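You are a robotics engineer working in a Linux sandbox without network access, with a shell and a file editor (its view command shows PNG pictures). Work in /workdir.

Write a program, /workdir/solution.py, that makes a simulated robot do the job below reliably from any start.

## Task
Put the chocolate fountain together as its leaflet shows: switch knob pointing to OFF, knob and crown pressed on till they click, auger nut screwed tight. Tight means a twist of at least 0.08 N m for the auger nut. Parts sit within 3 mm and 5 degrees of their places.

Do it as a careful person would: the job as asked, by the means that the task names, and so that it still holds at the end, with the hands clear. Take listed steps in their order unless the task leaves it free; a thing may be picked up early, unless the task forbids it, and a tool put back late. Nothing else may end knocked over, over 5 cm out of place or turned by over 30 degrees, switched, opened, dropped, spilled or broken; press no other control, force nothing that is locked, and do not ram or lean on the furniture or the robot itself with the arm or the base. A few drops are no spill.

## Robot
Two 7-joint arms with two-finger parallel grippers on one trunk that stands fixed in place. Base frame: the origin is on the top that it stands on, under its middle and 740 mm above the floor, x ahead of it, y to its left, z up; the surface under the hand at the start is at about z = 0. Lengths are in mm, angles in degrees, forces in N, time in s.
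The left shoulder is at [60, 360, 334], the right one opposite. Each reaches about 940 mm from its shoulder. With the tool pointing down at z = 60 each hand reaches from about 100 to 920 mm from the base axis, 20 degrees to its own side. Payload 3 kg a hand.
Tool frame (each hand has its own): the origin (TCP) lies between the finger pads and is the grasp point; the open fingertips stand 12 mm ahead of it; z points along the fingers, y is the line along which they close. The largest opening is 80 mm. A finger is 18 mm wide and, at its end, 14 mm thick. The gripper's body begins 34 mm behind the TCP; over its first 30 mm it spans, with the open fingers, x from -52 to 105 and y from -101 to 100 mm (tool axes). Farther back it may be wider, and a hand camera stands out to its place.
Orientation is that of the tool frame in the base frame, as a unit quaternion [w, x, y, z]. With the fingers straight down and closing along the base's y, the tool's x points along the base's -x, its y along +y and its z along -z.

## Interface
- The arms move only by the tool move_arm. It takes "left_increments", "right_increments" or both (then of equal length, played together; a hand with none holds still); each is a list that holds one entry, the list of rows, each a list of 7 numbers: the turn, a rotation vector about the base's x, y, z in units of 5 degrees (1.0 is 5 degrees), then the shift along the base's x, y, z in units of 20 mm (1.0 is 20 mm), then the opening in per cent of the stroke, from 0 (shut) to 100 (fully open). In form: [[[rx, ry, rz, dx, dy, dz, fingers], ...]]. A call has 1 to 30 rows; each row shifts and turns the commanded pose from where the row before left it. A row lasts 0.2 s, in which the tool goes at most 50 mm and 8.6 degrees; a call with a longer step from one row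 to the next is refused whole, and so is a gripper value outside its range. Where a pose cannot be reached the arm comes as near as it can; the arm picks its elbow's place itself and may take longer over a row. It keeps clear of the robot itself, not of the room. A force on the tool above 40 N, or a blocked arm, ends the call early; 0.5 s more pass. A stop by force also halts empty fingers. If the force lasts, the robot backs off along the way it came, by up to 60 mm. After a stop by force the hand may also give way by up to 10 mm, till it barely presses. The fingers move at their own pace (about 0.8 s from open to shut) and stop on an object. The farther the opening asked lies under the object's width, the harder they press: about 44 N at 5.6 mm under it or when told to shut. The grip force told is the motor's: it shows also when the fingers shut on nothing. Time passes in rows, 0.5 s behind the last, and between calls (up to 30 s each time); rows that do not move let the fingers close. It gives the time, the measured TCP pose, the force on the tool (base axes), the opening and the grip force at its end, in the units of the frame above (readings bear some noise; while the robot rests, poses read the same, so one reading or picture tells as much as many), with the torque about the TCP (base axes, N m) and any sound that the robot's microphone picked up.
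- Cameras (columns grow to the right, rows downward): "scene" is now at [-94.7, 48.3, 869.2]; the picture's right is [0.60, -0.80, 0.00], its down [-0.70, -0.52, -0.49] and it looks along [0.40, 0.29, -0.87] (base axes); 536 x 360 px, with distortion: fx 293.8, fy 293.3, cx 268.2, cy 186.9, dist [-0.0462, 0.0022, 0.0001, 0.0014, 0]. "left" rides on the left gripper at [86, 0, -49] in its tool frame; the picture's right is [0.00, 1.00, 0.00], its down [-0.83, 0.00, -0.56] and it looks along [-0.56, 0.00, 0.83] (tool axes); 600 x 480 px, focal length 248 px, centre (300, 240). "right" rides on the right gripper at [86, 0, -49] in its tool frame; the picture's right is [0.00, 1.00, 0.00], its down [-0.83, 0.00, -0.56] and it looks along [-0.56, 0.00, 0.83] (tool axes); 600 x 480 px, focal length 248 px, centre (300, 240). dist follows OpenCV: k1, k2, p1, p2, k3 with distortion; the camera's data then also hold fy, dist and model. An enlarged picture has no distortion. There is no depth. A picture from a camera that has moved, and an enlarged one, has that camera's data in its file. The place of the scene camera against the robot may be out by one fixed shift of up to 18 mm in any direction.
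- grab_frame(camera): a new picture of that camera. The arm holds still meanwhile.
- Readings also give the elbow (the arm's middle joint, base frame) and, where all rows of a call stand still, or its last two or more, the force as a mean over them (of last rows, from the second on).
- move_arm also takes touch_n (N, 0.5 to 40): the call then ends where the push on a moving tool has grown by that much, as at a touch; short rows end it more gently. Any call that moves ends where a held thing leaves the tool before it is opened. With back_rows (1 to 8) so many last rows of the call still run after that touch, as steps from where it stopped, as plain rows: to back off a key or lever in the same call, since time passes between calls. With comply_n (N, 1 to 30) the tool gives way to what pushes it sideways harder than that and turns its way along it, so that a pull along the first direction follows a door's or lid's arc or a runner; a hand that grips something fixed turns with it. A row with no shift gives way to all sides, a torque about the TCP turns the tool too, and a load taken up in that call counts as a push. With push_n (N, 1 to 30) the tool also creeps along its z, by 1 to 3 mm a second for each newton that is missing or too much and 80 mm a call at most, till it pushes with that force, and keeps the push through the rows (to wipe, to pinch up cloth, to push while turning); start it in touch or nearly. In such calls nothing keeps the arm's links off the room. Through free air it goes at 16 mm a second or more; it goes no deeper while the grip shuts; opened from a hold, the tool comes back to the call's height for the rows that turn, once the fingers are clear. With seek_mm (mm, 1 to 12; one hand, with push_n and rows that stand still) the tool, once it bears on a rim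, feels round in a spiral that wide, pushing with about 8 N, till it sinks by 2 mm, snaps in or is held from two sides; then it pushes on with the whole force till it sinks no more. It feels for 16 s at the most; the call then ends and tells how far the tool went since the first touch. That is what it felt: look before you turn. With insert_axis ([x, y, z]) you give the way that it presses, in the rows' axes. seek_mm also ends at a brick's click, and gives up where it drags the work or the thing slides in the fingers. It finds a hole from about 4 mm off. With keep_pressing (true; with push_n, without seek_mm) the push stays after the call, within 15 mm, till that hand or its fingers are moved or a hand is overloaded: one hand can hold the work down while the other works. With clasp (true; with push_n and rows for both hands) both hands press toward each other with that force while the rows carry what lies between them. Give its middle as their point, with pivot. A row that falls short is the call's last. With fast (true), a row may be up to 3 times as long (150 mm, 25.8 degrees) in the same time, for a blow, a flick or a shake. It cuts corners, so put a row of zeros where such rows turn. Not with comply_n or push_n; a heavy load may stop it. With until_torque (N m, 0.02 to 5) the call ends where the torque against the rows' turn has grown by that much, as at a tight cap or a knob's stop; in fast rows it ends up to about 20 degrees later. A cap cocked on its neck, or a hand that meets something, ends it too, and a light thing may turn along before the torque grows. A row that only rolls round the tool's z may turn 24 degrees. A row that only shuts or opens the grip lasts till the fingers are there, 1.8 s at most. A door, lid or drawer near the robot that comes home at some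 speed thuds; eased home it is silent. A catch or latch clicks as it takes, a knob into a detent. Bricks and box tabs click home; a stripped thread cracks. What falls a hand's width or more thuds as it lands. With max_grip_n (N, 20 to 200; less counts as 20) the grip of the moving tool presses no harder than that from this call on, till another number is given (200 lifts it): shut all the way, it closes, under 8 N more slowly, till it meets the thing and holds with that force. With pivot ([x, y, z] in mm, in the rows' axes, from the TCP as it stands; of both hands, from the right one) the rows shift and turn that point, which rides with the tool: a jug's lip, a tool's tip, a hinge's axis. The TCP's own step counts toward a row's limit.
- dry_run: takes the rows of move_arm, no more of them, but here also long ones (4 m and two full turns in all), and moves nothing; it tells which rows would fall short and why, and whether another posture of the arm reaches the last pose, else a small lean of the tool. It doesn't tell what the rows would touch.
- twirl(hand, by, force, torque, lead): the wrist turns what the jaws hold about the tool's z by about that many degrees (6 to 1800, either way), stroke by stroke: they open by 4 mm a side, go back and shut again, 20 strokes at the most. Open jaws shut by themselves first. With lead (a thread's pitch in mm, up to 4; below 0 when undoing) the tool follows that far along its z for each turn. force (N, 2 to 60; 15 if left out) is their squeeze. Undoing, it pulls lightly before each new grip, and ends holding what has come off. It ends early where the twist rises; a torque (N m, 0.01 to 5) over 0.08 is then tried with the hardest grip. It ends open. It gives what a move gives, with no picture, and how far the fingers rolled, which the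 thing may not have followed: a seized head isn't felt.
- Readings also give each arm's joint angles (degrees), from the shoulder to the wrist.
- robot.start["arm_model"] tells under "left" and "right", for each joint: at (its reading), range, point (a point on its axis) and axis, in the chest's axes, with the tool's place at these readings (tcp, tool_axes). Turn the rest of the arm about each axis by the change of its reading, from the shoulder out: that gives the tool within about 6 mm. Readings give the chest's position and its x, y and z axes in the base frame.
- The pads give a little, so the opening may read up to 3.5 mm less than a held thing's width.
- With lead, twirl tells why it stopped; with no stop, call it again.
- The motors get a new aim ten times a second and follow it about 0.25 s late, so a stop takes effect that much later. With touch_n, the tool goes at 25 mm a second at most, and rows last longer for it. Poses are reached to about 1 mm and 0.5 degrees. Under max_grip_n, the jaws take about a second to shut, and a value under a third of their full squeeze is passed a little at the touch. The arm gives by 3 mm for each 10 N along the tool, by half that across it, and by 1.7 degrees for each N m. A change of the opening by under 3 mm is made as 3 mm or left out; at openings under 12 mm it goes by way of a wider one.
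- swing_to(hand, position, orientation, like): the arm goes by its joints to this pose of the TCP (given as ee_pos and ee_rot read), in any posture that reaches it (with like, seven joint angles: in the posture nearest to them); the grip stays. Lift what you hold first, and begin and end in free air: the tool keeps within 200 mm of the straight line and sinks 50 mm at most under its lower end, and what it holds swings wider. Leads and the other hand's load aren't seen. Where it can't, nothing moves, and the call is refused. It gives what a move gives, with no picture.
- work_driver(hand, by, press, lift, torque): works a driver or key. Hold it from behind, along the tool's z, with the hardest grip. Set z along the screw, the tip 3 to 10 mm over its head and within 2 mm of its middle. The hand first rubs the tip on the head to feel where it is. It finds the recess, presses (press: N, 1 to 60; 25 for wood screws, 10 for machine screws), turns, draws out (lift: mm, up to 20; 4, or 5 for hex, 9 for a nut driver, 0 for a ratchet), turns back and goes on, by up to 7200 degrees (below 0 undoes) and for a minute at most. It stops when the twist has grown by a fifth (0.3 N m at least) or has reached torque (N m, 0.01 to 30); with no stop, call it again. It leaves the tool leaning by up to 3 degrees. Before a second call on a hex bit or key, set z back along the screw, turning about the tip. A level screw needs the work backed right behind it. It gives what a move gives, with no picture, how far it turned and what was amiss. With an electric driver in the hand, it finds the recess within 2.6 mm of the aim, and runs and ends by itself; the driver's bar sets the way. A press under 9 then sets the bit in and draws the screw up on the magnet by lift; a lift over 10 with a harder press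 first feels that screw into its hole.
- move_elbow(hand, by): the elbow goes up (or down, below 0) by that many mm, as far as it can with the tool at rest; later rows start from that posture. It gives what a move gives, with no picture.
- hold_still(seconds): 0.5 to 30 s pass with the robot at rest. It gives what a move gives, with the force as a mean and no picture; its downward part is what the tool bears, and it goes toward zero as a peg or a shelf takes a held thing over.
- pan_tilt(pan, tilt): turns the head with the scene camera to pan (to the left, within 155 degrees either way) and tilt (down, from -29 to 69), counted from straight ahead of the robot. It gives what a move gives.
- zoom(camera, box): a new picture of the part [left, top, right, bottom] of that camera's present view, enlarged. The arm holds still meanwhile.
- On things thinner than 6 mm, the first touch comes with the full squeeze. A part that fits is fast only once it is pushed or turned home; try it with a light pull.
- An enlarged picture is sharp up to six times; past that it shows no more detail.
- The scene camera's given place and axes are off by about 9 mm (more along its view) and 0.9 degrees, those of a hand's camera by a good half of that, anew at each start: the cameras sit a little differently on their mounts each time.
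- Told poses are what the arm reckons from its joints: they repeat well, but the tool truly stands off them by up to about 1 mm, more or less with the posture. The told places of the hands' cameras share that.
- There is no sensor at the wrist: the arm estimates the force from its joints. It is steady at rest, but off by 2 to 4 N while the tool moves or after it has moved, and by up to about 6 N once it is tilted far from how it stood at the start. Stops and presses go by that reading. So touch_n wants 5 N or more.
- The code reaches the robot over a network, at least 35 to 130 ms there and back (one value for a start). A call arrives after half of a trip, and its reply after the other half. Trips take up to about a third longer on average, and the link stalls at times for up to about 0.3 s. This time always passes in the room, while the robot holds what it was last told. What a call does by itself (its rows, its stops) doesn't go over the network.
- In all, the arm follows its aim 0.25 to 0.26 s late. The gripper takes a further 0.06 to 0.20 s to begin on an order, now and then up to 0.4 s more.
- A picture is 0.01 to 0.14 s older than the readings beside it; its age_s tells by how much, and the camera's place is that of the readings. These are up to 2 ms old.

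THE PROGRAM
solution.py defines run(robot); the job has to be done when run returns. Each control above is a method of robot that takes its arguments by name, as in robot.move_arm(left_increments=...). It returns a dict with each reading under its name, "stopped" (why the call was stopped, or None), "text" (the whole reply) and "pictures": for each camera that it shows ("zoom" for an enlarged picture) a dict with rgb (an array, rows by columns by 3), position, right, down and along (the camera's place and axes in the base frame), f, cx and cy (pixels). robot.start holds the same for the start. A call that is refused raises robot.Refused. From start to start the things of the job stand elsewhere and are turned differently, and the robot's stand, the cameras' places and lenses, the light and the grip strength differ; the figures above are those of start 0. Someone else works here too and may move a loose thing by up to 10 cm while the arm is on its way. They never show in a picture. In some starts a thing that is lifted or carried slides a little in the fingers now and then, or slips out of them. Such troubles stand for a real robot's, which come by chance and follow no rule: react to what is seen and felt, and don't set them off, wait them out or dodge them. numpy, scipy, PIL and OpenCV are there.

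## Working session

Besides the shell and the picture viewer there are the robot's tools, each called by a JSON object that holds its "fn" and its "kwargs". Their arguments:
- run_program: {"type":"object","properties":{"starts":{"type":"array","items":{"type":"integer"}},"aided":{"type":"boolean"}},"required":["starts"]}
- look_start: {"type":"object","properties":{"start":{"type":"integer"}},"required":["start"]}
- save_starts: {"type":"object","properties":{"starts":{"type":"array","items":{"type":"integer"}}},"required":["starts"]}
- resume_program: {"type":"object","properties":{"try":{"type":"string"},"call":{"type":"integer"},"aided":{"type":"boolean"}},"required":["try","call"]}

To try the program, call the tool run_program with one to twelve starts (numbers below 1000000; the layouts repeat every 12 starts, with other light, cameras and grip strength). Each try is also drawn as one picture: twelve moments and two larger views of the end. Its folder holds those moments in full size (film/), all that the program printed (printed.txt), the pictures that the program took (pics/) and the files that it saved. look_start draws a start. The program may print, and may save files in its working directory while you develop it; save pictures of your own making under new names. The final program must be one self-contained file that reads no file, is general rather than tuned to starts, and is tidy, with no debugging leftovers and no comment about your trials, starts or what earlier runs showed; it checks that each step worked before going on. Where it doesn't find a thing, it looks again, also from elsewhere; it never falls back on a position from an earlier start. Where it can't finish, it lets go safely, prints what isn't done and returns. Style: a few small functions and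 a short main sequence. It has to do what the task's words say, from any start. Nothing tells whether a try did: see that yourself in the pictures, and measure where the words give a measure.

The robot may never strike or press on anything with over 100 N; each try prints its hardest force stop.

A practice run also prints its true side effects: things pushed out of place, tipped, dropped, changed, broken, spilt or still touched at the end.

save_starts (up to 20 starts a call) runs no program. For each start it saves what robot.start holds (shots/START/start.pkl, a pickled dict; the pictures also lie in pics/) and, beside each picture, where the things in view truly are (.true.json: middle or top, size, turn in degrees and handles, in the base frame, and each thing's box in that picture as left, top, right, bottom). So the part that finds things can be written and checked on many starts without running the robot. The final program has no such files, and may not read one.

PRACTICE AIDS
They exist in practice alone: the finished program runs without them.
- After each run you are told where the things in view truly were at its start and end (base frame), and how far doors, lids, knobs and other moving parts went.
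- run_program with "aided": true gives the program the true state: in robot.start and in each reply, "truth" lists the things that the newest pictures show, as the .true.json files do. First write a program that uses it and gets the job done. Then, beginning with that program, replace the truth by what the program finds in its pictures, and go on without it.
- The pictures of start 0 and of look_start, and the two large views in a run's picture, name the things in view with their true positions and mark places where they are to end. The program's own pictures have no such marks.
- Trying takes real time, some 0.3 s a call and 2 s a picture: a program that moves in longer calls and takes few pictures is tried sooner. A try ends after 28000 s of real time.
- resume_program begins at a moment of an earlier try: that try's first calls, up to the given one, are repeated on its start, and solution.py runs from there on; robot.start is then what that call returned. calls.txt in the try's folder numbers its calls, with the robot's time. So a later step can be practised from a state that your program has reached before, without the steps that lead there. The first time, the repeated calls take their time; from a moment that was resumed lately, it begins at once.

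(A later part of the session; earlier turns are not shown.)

```bash
cd /workdir; cat src/3_arm.py
```

```text
# ---------------------------------------------------------------- an arm

HAND = np.array([[0, y, z, r] for y in (-80, -40, 0, 40, 80) for z, r in ((-56, 23), (-85, 29))]      # as balls
                + [[x, side * y, z, r] for side in (-1, 1) for x, y, z, r in
                   ((0, 88, -47, 14), (-34, 14, -66, 22), (92, 10, -56, 18), (0, 65, -125, 26))]
                + [[58, 0, -78, 12], [0, 0, -130, 46], [0, 0, -180, 48], [0, 0, -235, 48]], float)
EASY = 0, 0, 0, 140, 0, 40, 0       # a plain posture, with the elbow up
PALM = 34.                  # how far the palm lies behind the TCP
PEDESTAL = (97, 102), (135, 87), (300, 64)       # height and radius of what the hand must avoid at an arm's foot
LEAFLETS = 488., 54.        # the leaflets' stands: x of their foot, and their slope
BRINK = 340.                # beyond this x the hand has little room between the fountain and the leaflets
NEIGHBOUR = 15., 140.       # the next job's things lie right of this y and are up to this high


def finger_balls(opening):
    return [[0, side * (opening / 2 + y), z, r] for side in (-1, 1) for y, z, r in ((8, 3, 10), (13, -20, 12))]


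class Arm:
    """One arm: its readings, its kinematics, and its simple moves."""

    def __init__(self, robot, side):
        self.robot, self.side = robot, side
        model, chest = robot.start['arm_model'][side], np.array(robot.start['chest position'])
        self.zero, self.limits = np.array(model['at']), np.array(model['range'])
        self.points, self.axes = np.array(model['point']) + chest, np.array(model['axis'])
        self.tool = shift(*model['tcp'] + chest)
        self.tool[:3, :3] = Rotation.from_matrix(np.transpose(model['tool_axes'])).as_matrix()
        self.clicked = False
        self.read(robot.start)
        self.aim, self.opening = self.pose, 80.
        self.mount = inv(self.pose) @ camera_pose(robot.start['pictures'][side])
        self.correction = np.eye(4)     # from the camera's told pose to its true one
        self.part, self.held = None, None       # what the hand holds, and its pose in the tool frame

    def read(self, reply):
        w, x, y, z = reply[self.side + '_ee_rot']
        self.pose = shift(*reply[self.side + '_ee_pos'])
        self.pose[:3, :3] = Rotation.from_quat([x, y, z, w]).as_matrix()
        self.joints = np.array(reply[self.side + '_joint angles'])
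        self.force = np.array(reply[self.side + '_wrist_force'])
        self.gap = reply[self.side + '_finger_gap']
        self.clicked |= any(sound in (reply.get('heard') or '') for sound in ('snap', 'click'))
        return reply

    def links(self, postures):
        """For each posture: the tool's pose, and a point on each joint's axis and its direction."""
        link = np.tile(np.eye(4), (len(postures), 1, 1))
        points, axes = [], []
        for point, axis, angles in zip(self.points, self.axes, (postures - self.zero).T):
            points.append(apply(link, point[None])[:, 0])
            axes.append(link[:, :3, :3] @ axis)
            link = link @ shift(*point) @ nudges(np.outer(angles, [0, 0, 0, *axis])) @ shift(*-point)
        return link @ self.tool, np.stack(points, 1), np.stack(axes, 1)

    def guess(self, poses):
        """The plain posture with the first joint turned toward each pose and the last one rolled to it."""
        postures = np.tile(np.array(EASY, float), (len(poses), 1))
        now, wanted = ((pose[:, :2, 3] - self.points[0, :2]) @ [1, 1j] for pose in (self.links(postures)[0], poses))
        postures[:, 0] += np.angle(wanted / now, deg=True) * self.axes[0, 2]
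        roll = yaw_of((inv(self.links(postures)[0]) @ poses).transpose(1, 2, 0))
        postures[:, 6] += roll * np.sign(self.axes[6] @ self.tool[:3, 2])
        middle = self.limits.mean(1)
        return (postures - middle + 180) % 360 + middle - 180

    def solve(self, poses, postures, rounds=35):
        """Inverse kinematics from these starting postures; also tells which of them arrived."""
        low, high = self.limits[:, 0] + 3, self.limits[:, 1] - 3
        for _ in range(rounds):
            tools, points, axes = self.links(postures)
            offset, spin = difference(tools, poses)
            error = np.c_[offset / 200, np.radians(spin)]
            slopes = np.concatenate([np.cross(axes, tools[:, None, :3, 3] - points) / 200, axes], 2)
            for _ in range(2):
                stiffness = slopes.transpose(0, 2, 1) @ slopes + 1e-3 * np.eye(6)
                step = np.degrees(slopes @ np.linalg.solve(stiffness, error[..., None]))[..., 0]
                slopes[np.where(step < 0, postures <= low, postures >= high)] = 0
            step *= 25 / np.maximum(25, np.abs(step).max(1, keepdims=True))
            postures = np.clip(postures + step, low, high)
        return postures, norm(error, axis=1) < 2e-3

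    def balls(self, postures, ignore=()):
        """The arm as balls (x, y, z, radius): its fixed end, and its wrist, hand, fingers and load."""
        tools, points, axes = self.links(postures)
        shoulder, elbow, wrist = points[:, 0], points[:, 3], points[:, 5]
        forearm = axes[:, 4] * np.sign(np.sum(axes[:, 4] * (elbow - wrist), 1, keepdims=True))
        upper = [(shoulder, 60), (shoulder - [0, 0, 70], 60)]
        upper += [(shoulder + side * 72 * axes[:, 1], 60) for side in (-1, 1)]
        upper += [(shoulder + share * (elbow - shoulder), 66) for share in (0.35, 0.7)]
        upper += [(elbow + side * 50 * axes[:, 3], 60) for side in (-1, 1)]
        lower = [(wrist + along * forearm, 58) for along in (0, 90, 180, 270)]
        lower += [(wrist + side * 60 * axes[:, 5], 48) for side in (-1, 1)]
        carried = finger_balls(self.opening)
        if self.part and self.part not in ignore:
            size = min(self.part.radius, self.part.height / 2)
            rim = [(*polar(self.part.radius - size, a), z) for a in range(0, 360, 45)
                   for z in np.linspace(size, self.part.height - size, 3)]
            carried += [[*point, size] for point in apply(self.held, np.unique(np.round(rim), axis=0))]
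        hand = np.r_[HAND, carried]

        def stack(balls):
            return np.stack([np.c_[centre, np.full(len(centre), radius)] for centre, radius in balls], 1)
        on_tool = np.dstack([apply(tools, hand[:, :3]), np.tile(hand[:, 3], (len(tools), 1))])
        return stack(upper), np.concatenate([stack(lower), on_tool], 1)

    def rows(self, path, speed=0):
        """The rows that lead through these poses; without a speed, one long row for each."""
        rows = []
        for start, end, speed in zip([self.aim, *path], path, np.broadcast_to(speed, len(path))):
            offset, spin = difference(start, end)
            count = int(np.ceil(max(1, 5 * norm(offset) / speed, norm(spin) / min(8.4, speed / 8)))) if speed else 1
            rows += [[*(spin / count / 5).tolist(), *(offset / count / 20).tolist(), self.opening / 0.8]] * count
        return rows

    def move(self, *path, speed=120., **options):
        """Go straight from pose to pose; returns the last reply."""
        rows = self.rows(path, speed)
        for first in range(0, len(rows), 30):
            reply = self.read(self.robot.move_arm(**{self.side + '_increments': [rows[first:first + 30]]}, **options))
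            if reply['stopped']:
                self.aim = self.pose
                if self.part and 'left the tool' in reply['stopped']:
                    part, self.part = self.part, None
                    raise Stuck(f'the {part.name} slipped out of the fingers')
                return reply
        lag = np.concatenate(difference(np.eye(4), inv(path[-1]) @ self.pose))
        self.aim = path[-1] @ nudges(lag * 0.4 * (norm(self.force) < 6))      # in free air, learn from the readings
        return reply

    def can_move(self, *path):
        try:
            return 'short' not in self.robot.dry_run(**{self.side + '_increments': [self.rows(path)]})['text']
        except self.robot.Refused:
            return False

    def fingers(self, opening, **options):
        self.opening = float(opening)
        return self.move(self.aim, **options)


# ---------------------------------------------------------------- planning

def ball_gaps(these, those):
    """For each posture, the least distance between two sets of balls."""
    distances = norm(these[:, :, None, :3] - those[:, None, :, :3], axis=3)
    return (distances - these[:, :, None, 3] - those[:, None, :, 3]).min((1, 2))


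def off_leaflets(points):
    """How far these points lie in front of the leaflets."""
    foot, slope = LEAFLETS[0], np.radians(LEAFLETS[1])
    return np.maximum((foot - points[..., 0]) * np.sin(slope) + points[..., 2] * np.cos(slope), points[..., 2] - 280)


def clearance(cell, arm, postures, ignore=()):
    """For each posture, how far the arm and its load stay from each other thing, and how high above the table."""
    upper, lower = arm.balls(postures, ignore)
    x, y, z, radius = np.moveaxis(lower, 2, 0)
    gaps = [off_leaflets(lower), np.maximum(y - NEIGHBOUR[0], z - NEIGHBOUR[1]),
            np.where(np.arange(z.shape[1]) < len(HAND) + 6, z - 4, np.inf)]        # fingers and load may touch the table
    posts = [(0, 0, 900, 60)] + [(*each.points[0, :2], *step) for each in (cell.left, cell.right) for step in PEDESTAL]
    gaps += [np.hypot(np.maximum(np.hypot(x - px, y - py) - size, 0), np.maximum(z - top, 0))
             for px, py, top, size in posts]
    gaps += [part.distances(pose, lower[..., :3]).min(2) for part, pose in cell.where.items() if part not in ignore]
    other = cell.left if arm is cell.right else cell.right
    own = [ball_gaps(lower[:, 4:], upper[:, :4]),
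           ball_gaps(np.concatenate([upper, lower], 1), np.concatenate(other.balls(other.joints[None], ignore), 1))]
    return np.r_[(np.array(gaps) - radius).min(2), own].T, (z - radius).min(1)


def plan(cell, arm, options, ignore=(), bias=0.):
    """Rank options, each a chain of tool poses that the arm is to pass.

    Returns (cost, index of the option, posture at its first pose) for those that are possible, best first.
    """
    if not len(options):
        return []
    options = np.array(options)
    which, cost = np.arange(len(options)), np.zeros(len(options)) + bias
    postures = arm.guess(options[:, -1])
    for step in reversed(range(options.shape[1])):
        postures, arrived = arm.solve(options[which, step], postures, 25)
        gap = np.concatenate([clearance(cell, arm, some, ignore)[0].min(1)
                              for some in np.array_split(postures, len(postures) // 150 + 1)])
        slack = np.minimum(postures - arm.limits[:, 0], arm.limits[:, 1] - postures).min(1)
        shortfalls = np.maximum(0, [30 - gap, 10 - gap, 10 - slack, options[which, step, 0, 3] - BRINK])
        cost += [3, 15, 6, 4] @ shortfalls / options.shape[1]
        good = arrived & (gap > 2) & np.isfinite(cost) & (np.abs(postures[:, [2, 4]]) < [30, 70]).all(1)
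        postures, cost, which = postures[good], cost[good], which[good]
        if not good.any():
            return []
    cost += 0.15 * np.abs(postures - arm.joints).max(1) + np.abs(postures[:, [2, 4]]) @ [0.5, 0.2]
    return [(cost[i], which[i], postures[i]) for i in np.argsort(cost)]


def least_costs(cell, arm, groups, ignore=(), bias=0.):
    """For each of these equally large groups of chains, the cost of its best chain."""
    costs = np.full(len(groups), np.inf)
    for cost, index, _ in plan(cell, arm, [chain for group in groups for chain in group], ignore, bias)[::-1]:
        costs[index // len(groups[0])] = cost
    return costs


def route(cell, arm, goal):
    """Postures that lead to `goal` well clear of things, an empty hand high and a load low: a lazy roadmap search."""
    def risks(postures):
        gaps, lowest = clearance(cell, arm, postures)
        tools = arm.links(postures)[0]
        possible = (gaps > least).all(1) & (lowest > 5) & (tools[:, 2, 2] < flattest)
        if arm.part:
            exposure = np.abs(lowest - 35) / 150 + np.maximum(0, tools[:, 0, 3] - BRINK) / 50
        else:
            exposure = 0.4 * np.maximum(0, 1 - lowest / 150)
        return np.where(possible, 0.1 + 3 * np.maximum(0, 1 - gaps.min(1) / 45) ** 2 + exposure, np.inf)

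    ends = np.array([arm.joints, goal])
    least = np.minimum(8, clearance(cell, arm, ends)[0].min(0) - 1.5)
    flattest = max(-0.45, *arm.links(ends)[0][:, 2, 2] + 0.15)
    between = ends[0] + cell.rng.uniform(0, 1, (130, 1)).round(1) * (ends[1] - ends[0])
    tools = arm.links(between)[0]
    tools[:, :3, 3] += cell.rng.uniform([-90, -90, 0], [120, 90, 250], (130, 3)) * cell.rng.uniform(0.2, 1.2, (130, 1))
    tools[:45, 2, 3] = arm.links(ends)[0][:, 2, 3].min()
    between = arm.solve(tools, between, 6)[0]
    between[:, 3] = np.minimum(between[:, 3], max(165, *ends[:, 3]))
    nodes = np.r_[ends, between]
    places, risk = arm.links(nodes)[0][:, :3, 3], risks(nodes)
    turning = np.abs(nodes[:, None] - nodes).max(2) + 20
    spans = norm(places[:, None] - places, axis=2) + 1
    costs = turning + spans * ((risk[:, None] + risk) / 2 + spans / 250)       # guesses, till a leg has been checked
    costs[0, 1], known = turning[0, 1], set()
    while len(known) < 600:
        lengths, before = dijkstra(costs, indices=0, return_predecessors=True)
        if np.isinf(lengths[1]):
            break
        path = [1]
        while path[0]:
            path.insert(0, before[path[0]])
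        legs = list(zip(path, path[1:]))
        if known.issuperset(legs):
            step = max(6.5, sum(turning[leg] for leg in legs) / 22)
            return np.concatenate([np.linspace(nodes[a], nodes[b], int((turning[a, b] - 20) / step) + 2)[1:]
                                   for a, b in legs])
        for a, b in set(legs) - known:
            postures = np.linspace(nodes[a], nodes[b], 20)
            length = norm(np.diff(arm.links(postures)[0][:, :3, 3], axis=0), axis=1).sum() + 1
            costs[a, b] = turning[a, b] + length * risks(postures).mean()
        known.update(legs)
    return None


def reach(cell, arm, options, ignore=(), bias=0.):
    """Go by a clear way to the first pose of the best of these chains (see plan); returns which chain it is."""
    for _, index, posture in (plan(cell, arm, options, ignore, bias) * 3)[:8]:
        way, chain = route(cell, arm, posture), options[index]
        if way is not None and arm.can_move(*(path := arm.links(way)[0][:-1]), *chain):
            speeds = np.clip(10 * clearance(cell, arm, np.r_[way, way[-1:]])[0].min(1), 100, 240)
            if arm.move(*path, chain[0], chain[0], speed=speeds)['stopped']:
                raise Stuck(f'the {arm.side} arm was stopped on its way')
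            return index
    raise OutOfReach(f'the {arm.side} arm cannot reach the place')
```

```bash
cd /workdir; cat src/4_vision.py
```

```text
# ---------------------------------------------------------------- seeing

def camera_pose(picture):
    pose = shift(*picture['position'])
    pose[:3, :3] = Rotation.from_matrix(np.c_[picture['right'], picture['down'], picture['along']]).as_matrix()
    return pose


def sample(image, pixels, how=cv2.INTER_LINEAR):
    pixels = pixels.astype(np.float32)
    return np.concatenate([cv2.remap(image, block[..., 0], block[..., 1], how)
                           for block in np.array_split(pixels, len(pixels) // 30000 + 1)])


class View:
    """A picture of a hand camera, with the hand's pose and the picture's edges and tints."""

    def __init__(self, arm, picture):
        self.told = camera_pose(picture)
        self.camera, self.tool, self.gap = self.told @ arm.correction, self.told @ inv(arm.mount), arm.gap
        self.focal, self.centre = picture['f'], np.array([picture['cx'], picture['cy']]) - 0.5
        self.image = cv2.GaussianBlur(np.sqrt(picture['rgb'].astype(np.float32) * 255), (0, 0), 0.8)
        dx, dy = (cv2.Sobel(self.image, -1, *order) / 8 for order in ((1, 0), (0, 1)))
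        self.noise = np.sqrt(np.median((dx * dx + dy * dy).sum(2)))
        thin = cv2.Canny(np.int16(28 * dx), np.int16(28 * dy), 13 + 32 * self.noise, 16 + 48 * self.noise, L2gradient=True)
        across = np.arctan2(2 * (dx * dy).sum(2), (dx * dx - dy * dy).sum(2))
        self.distances = np.array([cv2.distanceTransform(np.uint8(thin * np.cos(across - angle) < 190), cv2.DIST_L2, 3)
                                   for angle in np.arange(12) * np.pi / 6])       # to the next edge of each direction
        tints = np.log(self.image + 1) @ np.float32([[2 / 3, 2, 1], [2 / 3, -2, 1], [2 / 3, 0, -2]])
        self.tints = tints - np.median(tints[:len(tints) // 2], (0, 1))            # lighter, redder, yellower

    def project(self, points):
        local = apply(inv(self.camera), points)
        return self.centre + self.focal * local[..., :2] / np.maximum(local[..., 2:], 1)

    def normals(self, points, tangents):
        along = self.project(points + 0.1 * tangents) - self.project(points)
        return along[..., ::-1] * [1, -1] / (norm(along, axis=-1, keepdims=True) + 1e-9)

    def inside(self, pixels):
        return np.all((pixels > 4) & (pixels < np.array(self.image.shape[1::-1]) - 5), -1)

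    def behind_hand(self, rays):
        x, y, z = np.moveaxis(apply(inv(self.tool), rays), -1, 0)
        x, y = np.abs(x), np.abs(y) - self.gap / 2
        return ((x < 11) & (y > -1) & (y < 16) & (z < 13.5) | (x < 13) & (y > 3) & (y < 29) & (z < -5)
                | (x < 25) & (z < -32)).any(-1)

    def outline(self, part, pose, edges, scene):
        """The points and tangents of these edges that the camera can see, in the part's frame."""
        eye = self.camera[:3, 3]
        points, tangents = map(np.concatenate, zip(*(edge((inv(pose) @ self.camera)[:3, 3]) for edge in edges)))
        placed = apply(pose, points)
        rays = placed[:, None] + np.geomspace(0.003, 0.9, 150)[:, None] * (eye - placed)[:, None]
        hidden = self.behind_hand(rays) | ~self.inside(self.project(placed))
        for other, other_pose in {**scene, part: pose}.items():
            x, y, z = np.moveaxis(apply(inv(other_pose), rays), 2, 0)
            grow = -0.3 if other is part else 0.3
            for at_x, at_y, low, high, out0, out1, in0, in1 in other.solids:
                radius, share = np.hypot(x - at_x, y - at_y), (z - low) / (high - low)
                hidden |= ((z > low + 0.2) & (z < high - 0.2) & (radius < out0 + share * (out1 - out0) + grow)
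                           & (radius > (in0 + share * (in1 - in0) - grow if in0 else -1))).any(1)
        return points[~hidden], tangents[~hidden]

    def near(self, poses, points, tangents, tolerance):
        """For each pose and each point of an outline, whether an edge runs along it within about so many pixels."""
        poses = np.float32(inv(self.camera) @ poses)[:, :3]
        x, y, z = np.moveaxis(poses @ np.float32(np.c_[points, np.ones(len(points))].T), 1, 0)
        u, v, w = np.moveaxis(poses[..., :3] @ np.float32(tangents.T), 1, 0)
        direction = np.rint(np.arctan2(v * z - y * w, u * z - x * w) * np.float32(12 / np.pi) + 6).astype(int) % 12
        column, row = (np.rint(middle + self.focal * side / np.maximum(z, 1)).astype(int).clip(0, size - 1)
                       for side, middle, size in zip((x, y), self.centre.tolist(), self.image.shape[1::-1]))
        return 1 / (1 + (self.distances[direction, row, column] / tolerance) ** 2)

    def off_tint(self, spots, radius, z, *tint):
        """For each spot, how far the colours on a ring around it are from this tint."""
        pixels = self.project(spots[:, None] + np.c_[*polar(radius, np.arange(0, 360, 30)), np.full(12, z)])
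        return np.where(self.inside(pixels), norm((sample(self.tints, pixels) - tint) * [0.35, 1.2, 1.2], axis=2), 1)

    def gauge(self, pose, points, tangents, reach):
        """Find the strongest edge across each point of an outline; returns how far off them it lies, by its pose."""
        placed = apply(pose, points)
        pixels, normals = self.project(placed), self.normals(placed, tangents @ pose[:3, :3].T)
        unit = max(1, 0.2 * self.focal / norm(placed - self.camera[:3, 3], axis=1).mean())      # a pixel, or 0.2 mm
        steps = np.arange(-reach * unit - 1, reach * unit + 1.1, 0.5)
        profile = sample(self.image, pixels[:, None] + steps[:, None] * normals[:, None], cv2.INTER_CUBIC)
        slope = norm(profile[:, 2:] - profile[:, :-2], axis=2)
        peaks = np.where((slope[:, 1:-1] >= slope[:, :-2]) & (slope[:, 1:-1] >= slope[:, 2:]), slope[:, 1:-1], 0)
        best, each = (peaks * (1 - 0.5 * np.abs(steps[2:-2]) / reach / unit)).argmax(1), np.arange(len(points))
        before, peak, after = (slope[each, best + k] for k in range(3))
        offset = steps[2:-2][best] + np.clip(0.25 * (before - after) / (before - 2 * peak + after - 1e-6), -0.5, 0.5)
        seen = peaks[each, best] > 0.8 + 2 * self.noise
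        return lambda pose: np.where(
            seen, (np.sum((self.project(apply(pose, points)) - pixels) * normals, 1) - offset) / unit, 9)


def look(arm, part=None, pose=None, margin=0.):
    """Take a picture: the whole view, or enlarged to the part's edges with a margin in mm."""
    if part is None:
        return View(arm, arm.robot.grab_frame(camera=arm.side)['pictures'][arm.side])
    lens = arm.robot.start['pictures'][arm.side]
    size = np.array(lens['rgb'].shape[1::-1]) / 2
    relative = inv(arm.pose @ arm.mount @ arm.correction) @ pose
    local = apply(relative, np.concatenate([edge(inv(relative)[:3, 3])[0] for edge in [*part.edges, *part.marks]]))
    local[:, 2] = np.maximum(local[:, 2], 10)
    low, high = ((size + lens['f'] * (local[:, :2] + side * margin) / local[:, 2:]).clip(0, 2 * size)
                 for side in (-1, 1))
    low, high = low.min(0), high.max(0)
    half = size * np.clip(((high - low) / size).max() / 2, 1 / 6, 1)
    middle = np.clip((low + high) / 2, half, 2 * size - half)
    box = np.r_[middle - half, middle + half].round().astype(int).tolist()
    return View(arm, arm.robot.zoom(camera=arm.side, box=box)['pictures']['zoom'])


def outlines(views, part, pose, edges, scene):
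    """The views that show some of these edges, each with the points and tangents that it shows."""
    shown = [(view, *view.outline(part, pose, edges, scene)) for view in views]
    return [each for each in shown if len(each[1]) >= 8]


def search(views, part, pose, edges, ranges, scene, pivot=np.eye(4)):
    """Coarse-to-fine search within these ranges (shifts and turns at the pivot): the best pose and its score."""
    def moved(steps):
        return pose @ pivot @ nudges(steps * ranges) @ inv(pivot)

    def slopes_in(view, points, tangents):
        placed = apply(pose, points)
        motion = view.project(apply(moved(np.eye(6) / 100), points)) - view.project(placed)
        return np.sum(100 * motion * view.normals(placed, tangents @ pose[:3, :3].T), 2)

    shown = [(view, *(values[::len(values) * len(views) // 200 + 1] for values in outline))
             for view, *outline in outlines(views, part, pose, edges, scene)]
    if not shown:
        return pose, -1.
    slopes, rng = np.hstack([slopes_in(*each) for each in shown]), np.random.default_rng(0)
    stiffness, count = slopes @ slopes.T / slopes.shape[1], 20 * 2 ** np.count_nonzero(ranges)
    steps = rng.uniform(-1, 1, (4 * count, 1, 6)) * rng.uniform(0, 1, (4 * count, 1, 1)) ** 0.4
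    tolerances = np.geomspace(1.5 + np.trace(stiffness) ** 0.5 / 12, 1.5, 7)
    for survivors, tolerance in zip((160, 80, 40, 20, 10, 5, 1), tolerances):
        poses = moved(steps.reshape(-1, 6))
        scores = np.hstack([view.near(poses, *outline, tolerance) for view, *outline in shown]).mean(1)
        scores = scores.reshape(steps.shape[:2]) - 0.02 * ((steps * np.sign(ranges)) ** 2).sum(2)
        best = np.argsort(-scores.max(1))[:survivors]
        parents = steps[best, scores[best].argmax(1)]
        spread = inv(stiffness / (0.6 * tolerance) ** 2 + 12 * np.eye(6))
        steps = rng.multivariate_normal(np.zeros(6), spread, (len(best), 2 * count // len(best) + 1))
        steps[:, 0] = 0
        steps = np.clip(parents[:, None] + steps, -1.3, 1.3)
    return moved(parents[0]), scores.max()


def adjust(views, part, pose, edges, leeway, scene, pivot=np.eye(4)):
    """Least-squares fit of a pose to the pictures' edges; also tells what share of the outline lies on them.

    The leeway tells how far each shift and turn at the pivot may plausibly go.
    """
    def moved(values):
        return pose @ pivot @ nudges(values * leeway) @ inv(pivot)

    def misfits(values):
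        return np.concatenate([gauge(moved(values)) for gauge in gauges])

    values = np.zeros(6)
    for reach in (4, 2.5):
        now = moved(values)
        gauges = [view.gauge(now, *outline, reach) for view, *outline in outlines(views, part, now, edges, scene)]
        if not gauges:
            return pose, 0.
        values = least_squares(lambda v: np.r_[misfits(v), v], values, loss='cauchy', f_scale=reach / 3).x
    return moved(values), np.mean(1 / (1 + (misfits(values) / 1.5) ** 4))


def fit(views, part, pose, ranges, leeway, scene, pivot=np.eye(4)):
    """Where the part is in these views, within these ranges of `pose`; the last range is for its own turn."""
    slight = 0 < ranges[5] < 10
    edges = [*part.edges, *part.marks] if slight else part.edges
    pose = search(views, part, pose, [*edges, *part.rough], [*ranges[:5], ranges[5] * slight], scene, pivot)[0]
    pose, share = adjust(views, part, pose, edges, [*leeway[:5], 0], scene, pivot)
    if part.marks and ranges[5]:
        span = min(ranges[5], 30)
        pose = max((search(views, part, pose @ turn(z=angle), part.marks, [0, 0, 0, 0, 0, span], scene)
                    for angle in range(span - ranges[5], ranges[5], 2 * span)), key=lambda found: found[1])[0]
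        pose, share = adjust(views, part, pose, [*part.edges, *part.marks], [*leeway[:5], 3], scene, pivot)
    return pose, share


def doubt(part, pose, scene):
    """How unlikely a pose is, as the part would float there or be sunk in the table or in other things."""
    middle = shift(z=part.height / 2)
    core = apply(pose @ middle, 0.9 * apply(inv(middle), part.rims))
    gaps, height = gaps_to(scene, core), min(apply(pose, part.rims)[:, 2].min(), off_leaflets(core).min() + 8)
    sunk, afloat, buried = -height - 3, min(height, gaps.min(), 20) - 10, np.mean(gaps == 0) - 0.15
    return np.maximum(0, [sunk / 50, afloat / 50, buried]).sum() + tilt_of(pose) / 3000


def any_way_up(views, part, point, scene):
    """The pose of a part that lies about this point, however it is turned, and how well it fits there."""
    def refine(pose, ranges):
        pose = fit(views, part, pose, ranges, [2] * 5, scene, middle)[0]
        edges = [*part.edges, *part.rough, *(part.marks if ranges[5] else ())]
        counts = [len(view.outline(part, pose, edges, scene)[0]) for view in views]
        shares = [adjust([view], part, pose, edges, [1] * 6, scene, middle)[1] for view in views]
        return np.dot(counts, shares) / max(sum(counts), 40) - doubt(part, pose, scene), pose

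    middle, reach = shift(z=part.height / 2), 8 + 0.6 * part.size
    found = []
    for tilt, count in (0, 1), (40, 6), (90, 10), (140, 6), (180, 1):
        for heading in np.arange(count) * 360 / count:
            pose = shift(*point) @ turn(z=heading) @ turn(y=tilt) @ inv(middle)
            pose = search(views, part, pose, [*part.edges, *part.rough], [reach] * 3 + [25, 25, 0], {}, middle)[0]
            found.append(refine(pose, [reach / 4] * 3 + [8, 8, 0]))
    found = [refine(pose, [2, 2, 2, 2, 2, 180]) for _, pose in sorted(found, key=lambda each: each[0])[-4:]]
    return max(found, key=lambda each: each[0])[::-1]


def scan(views, part, spots):
    """How much each spot looks like the part standing there, in each view."""
    scores = np.zeros((len(views), len(spots)))
    for view, score in zip(views, scores):
        eye = view.camera[:3, 3]
        penalty = np.median(view.off_tint(spots, *part.skin), 1) if part.skin else np.zeros(len(spots))
        likely = penalty < 0.3
        if likely.any():
            away = (eye - spots[likely])[:, :2]
            poses = nudges(np.c_[spots[likely], 0 * away, np.degrees(np.arctan2(away[:, 1], away[:, 0]))])
            typical = shift(eye[0] + 60, eye[1] + 60, spots[0, 2]) @ turn(z=225)
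            points, tangents = view.outline(part, typical, [*part.edges, *part.rough], {})
            some = np.linspace(0, len(points) - 1, 70).round().astype(int)
            score[likely] = view.near(poses, points[some], tangents[some], 2.2).mean(1) - penalty[likely]
    return scores
```

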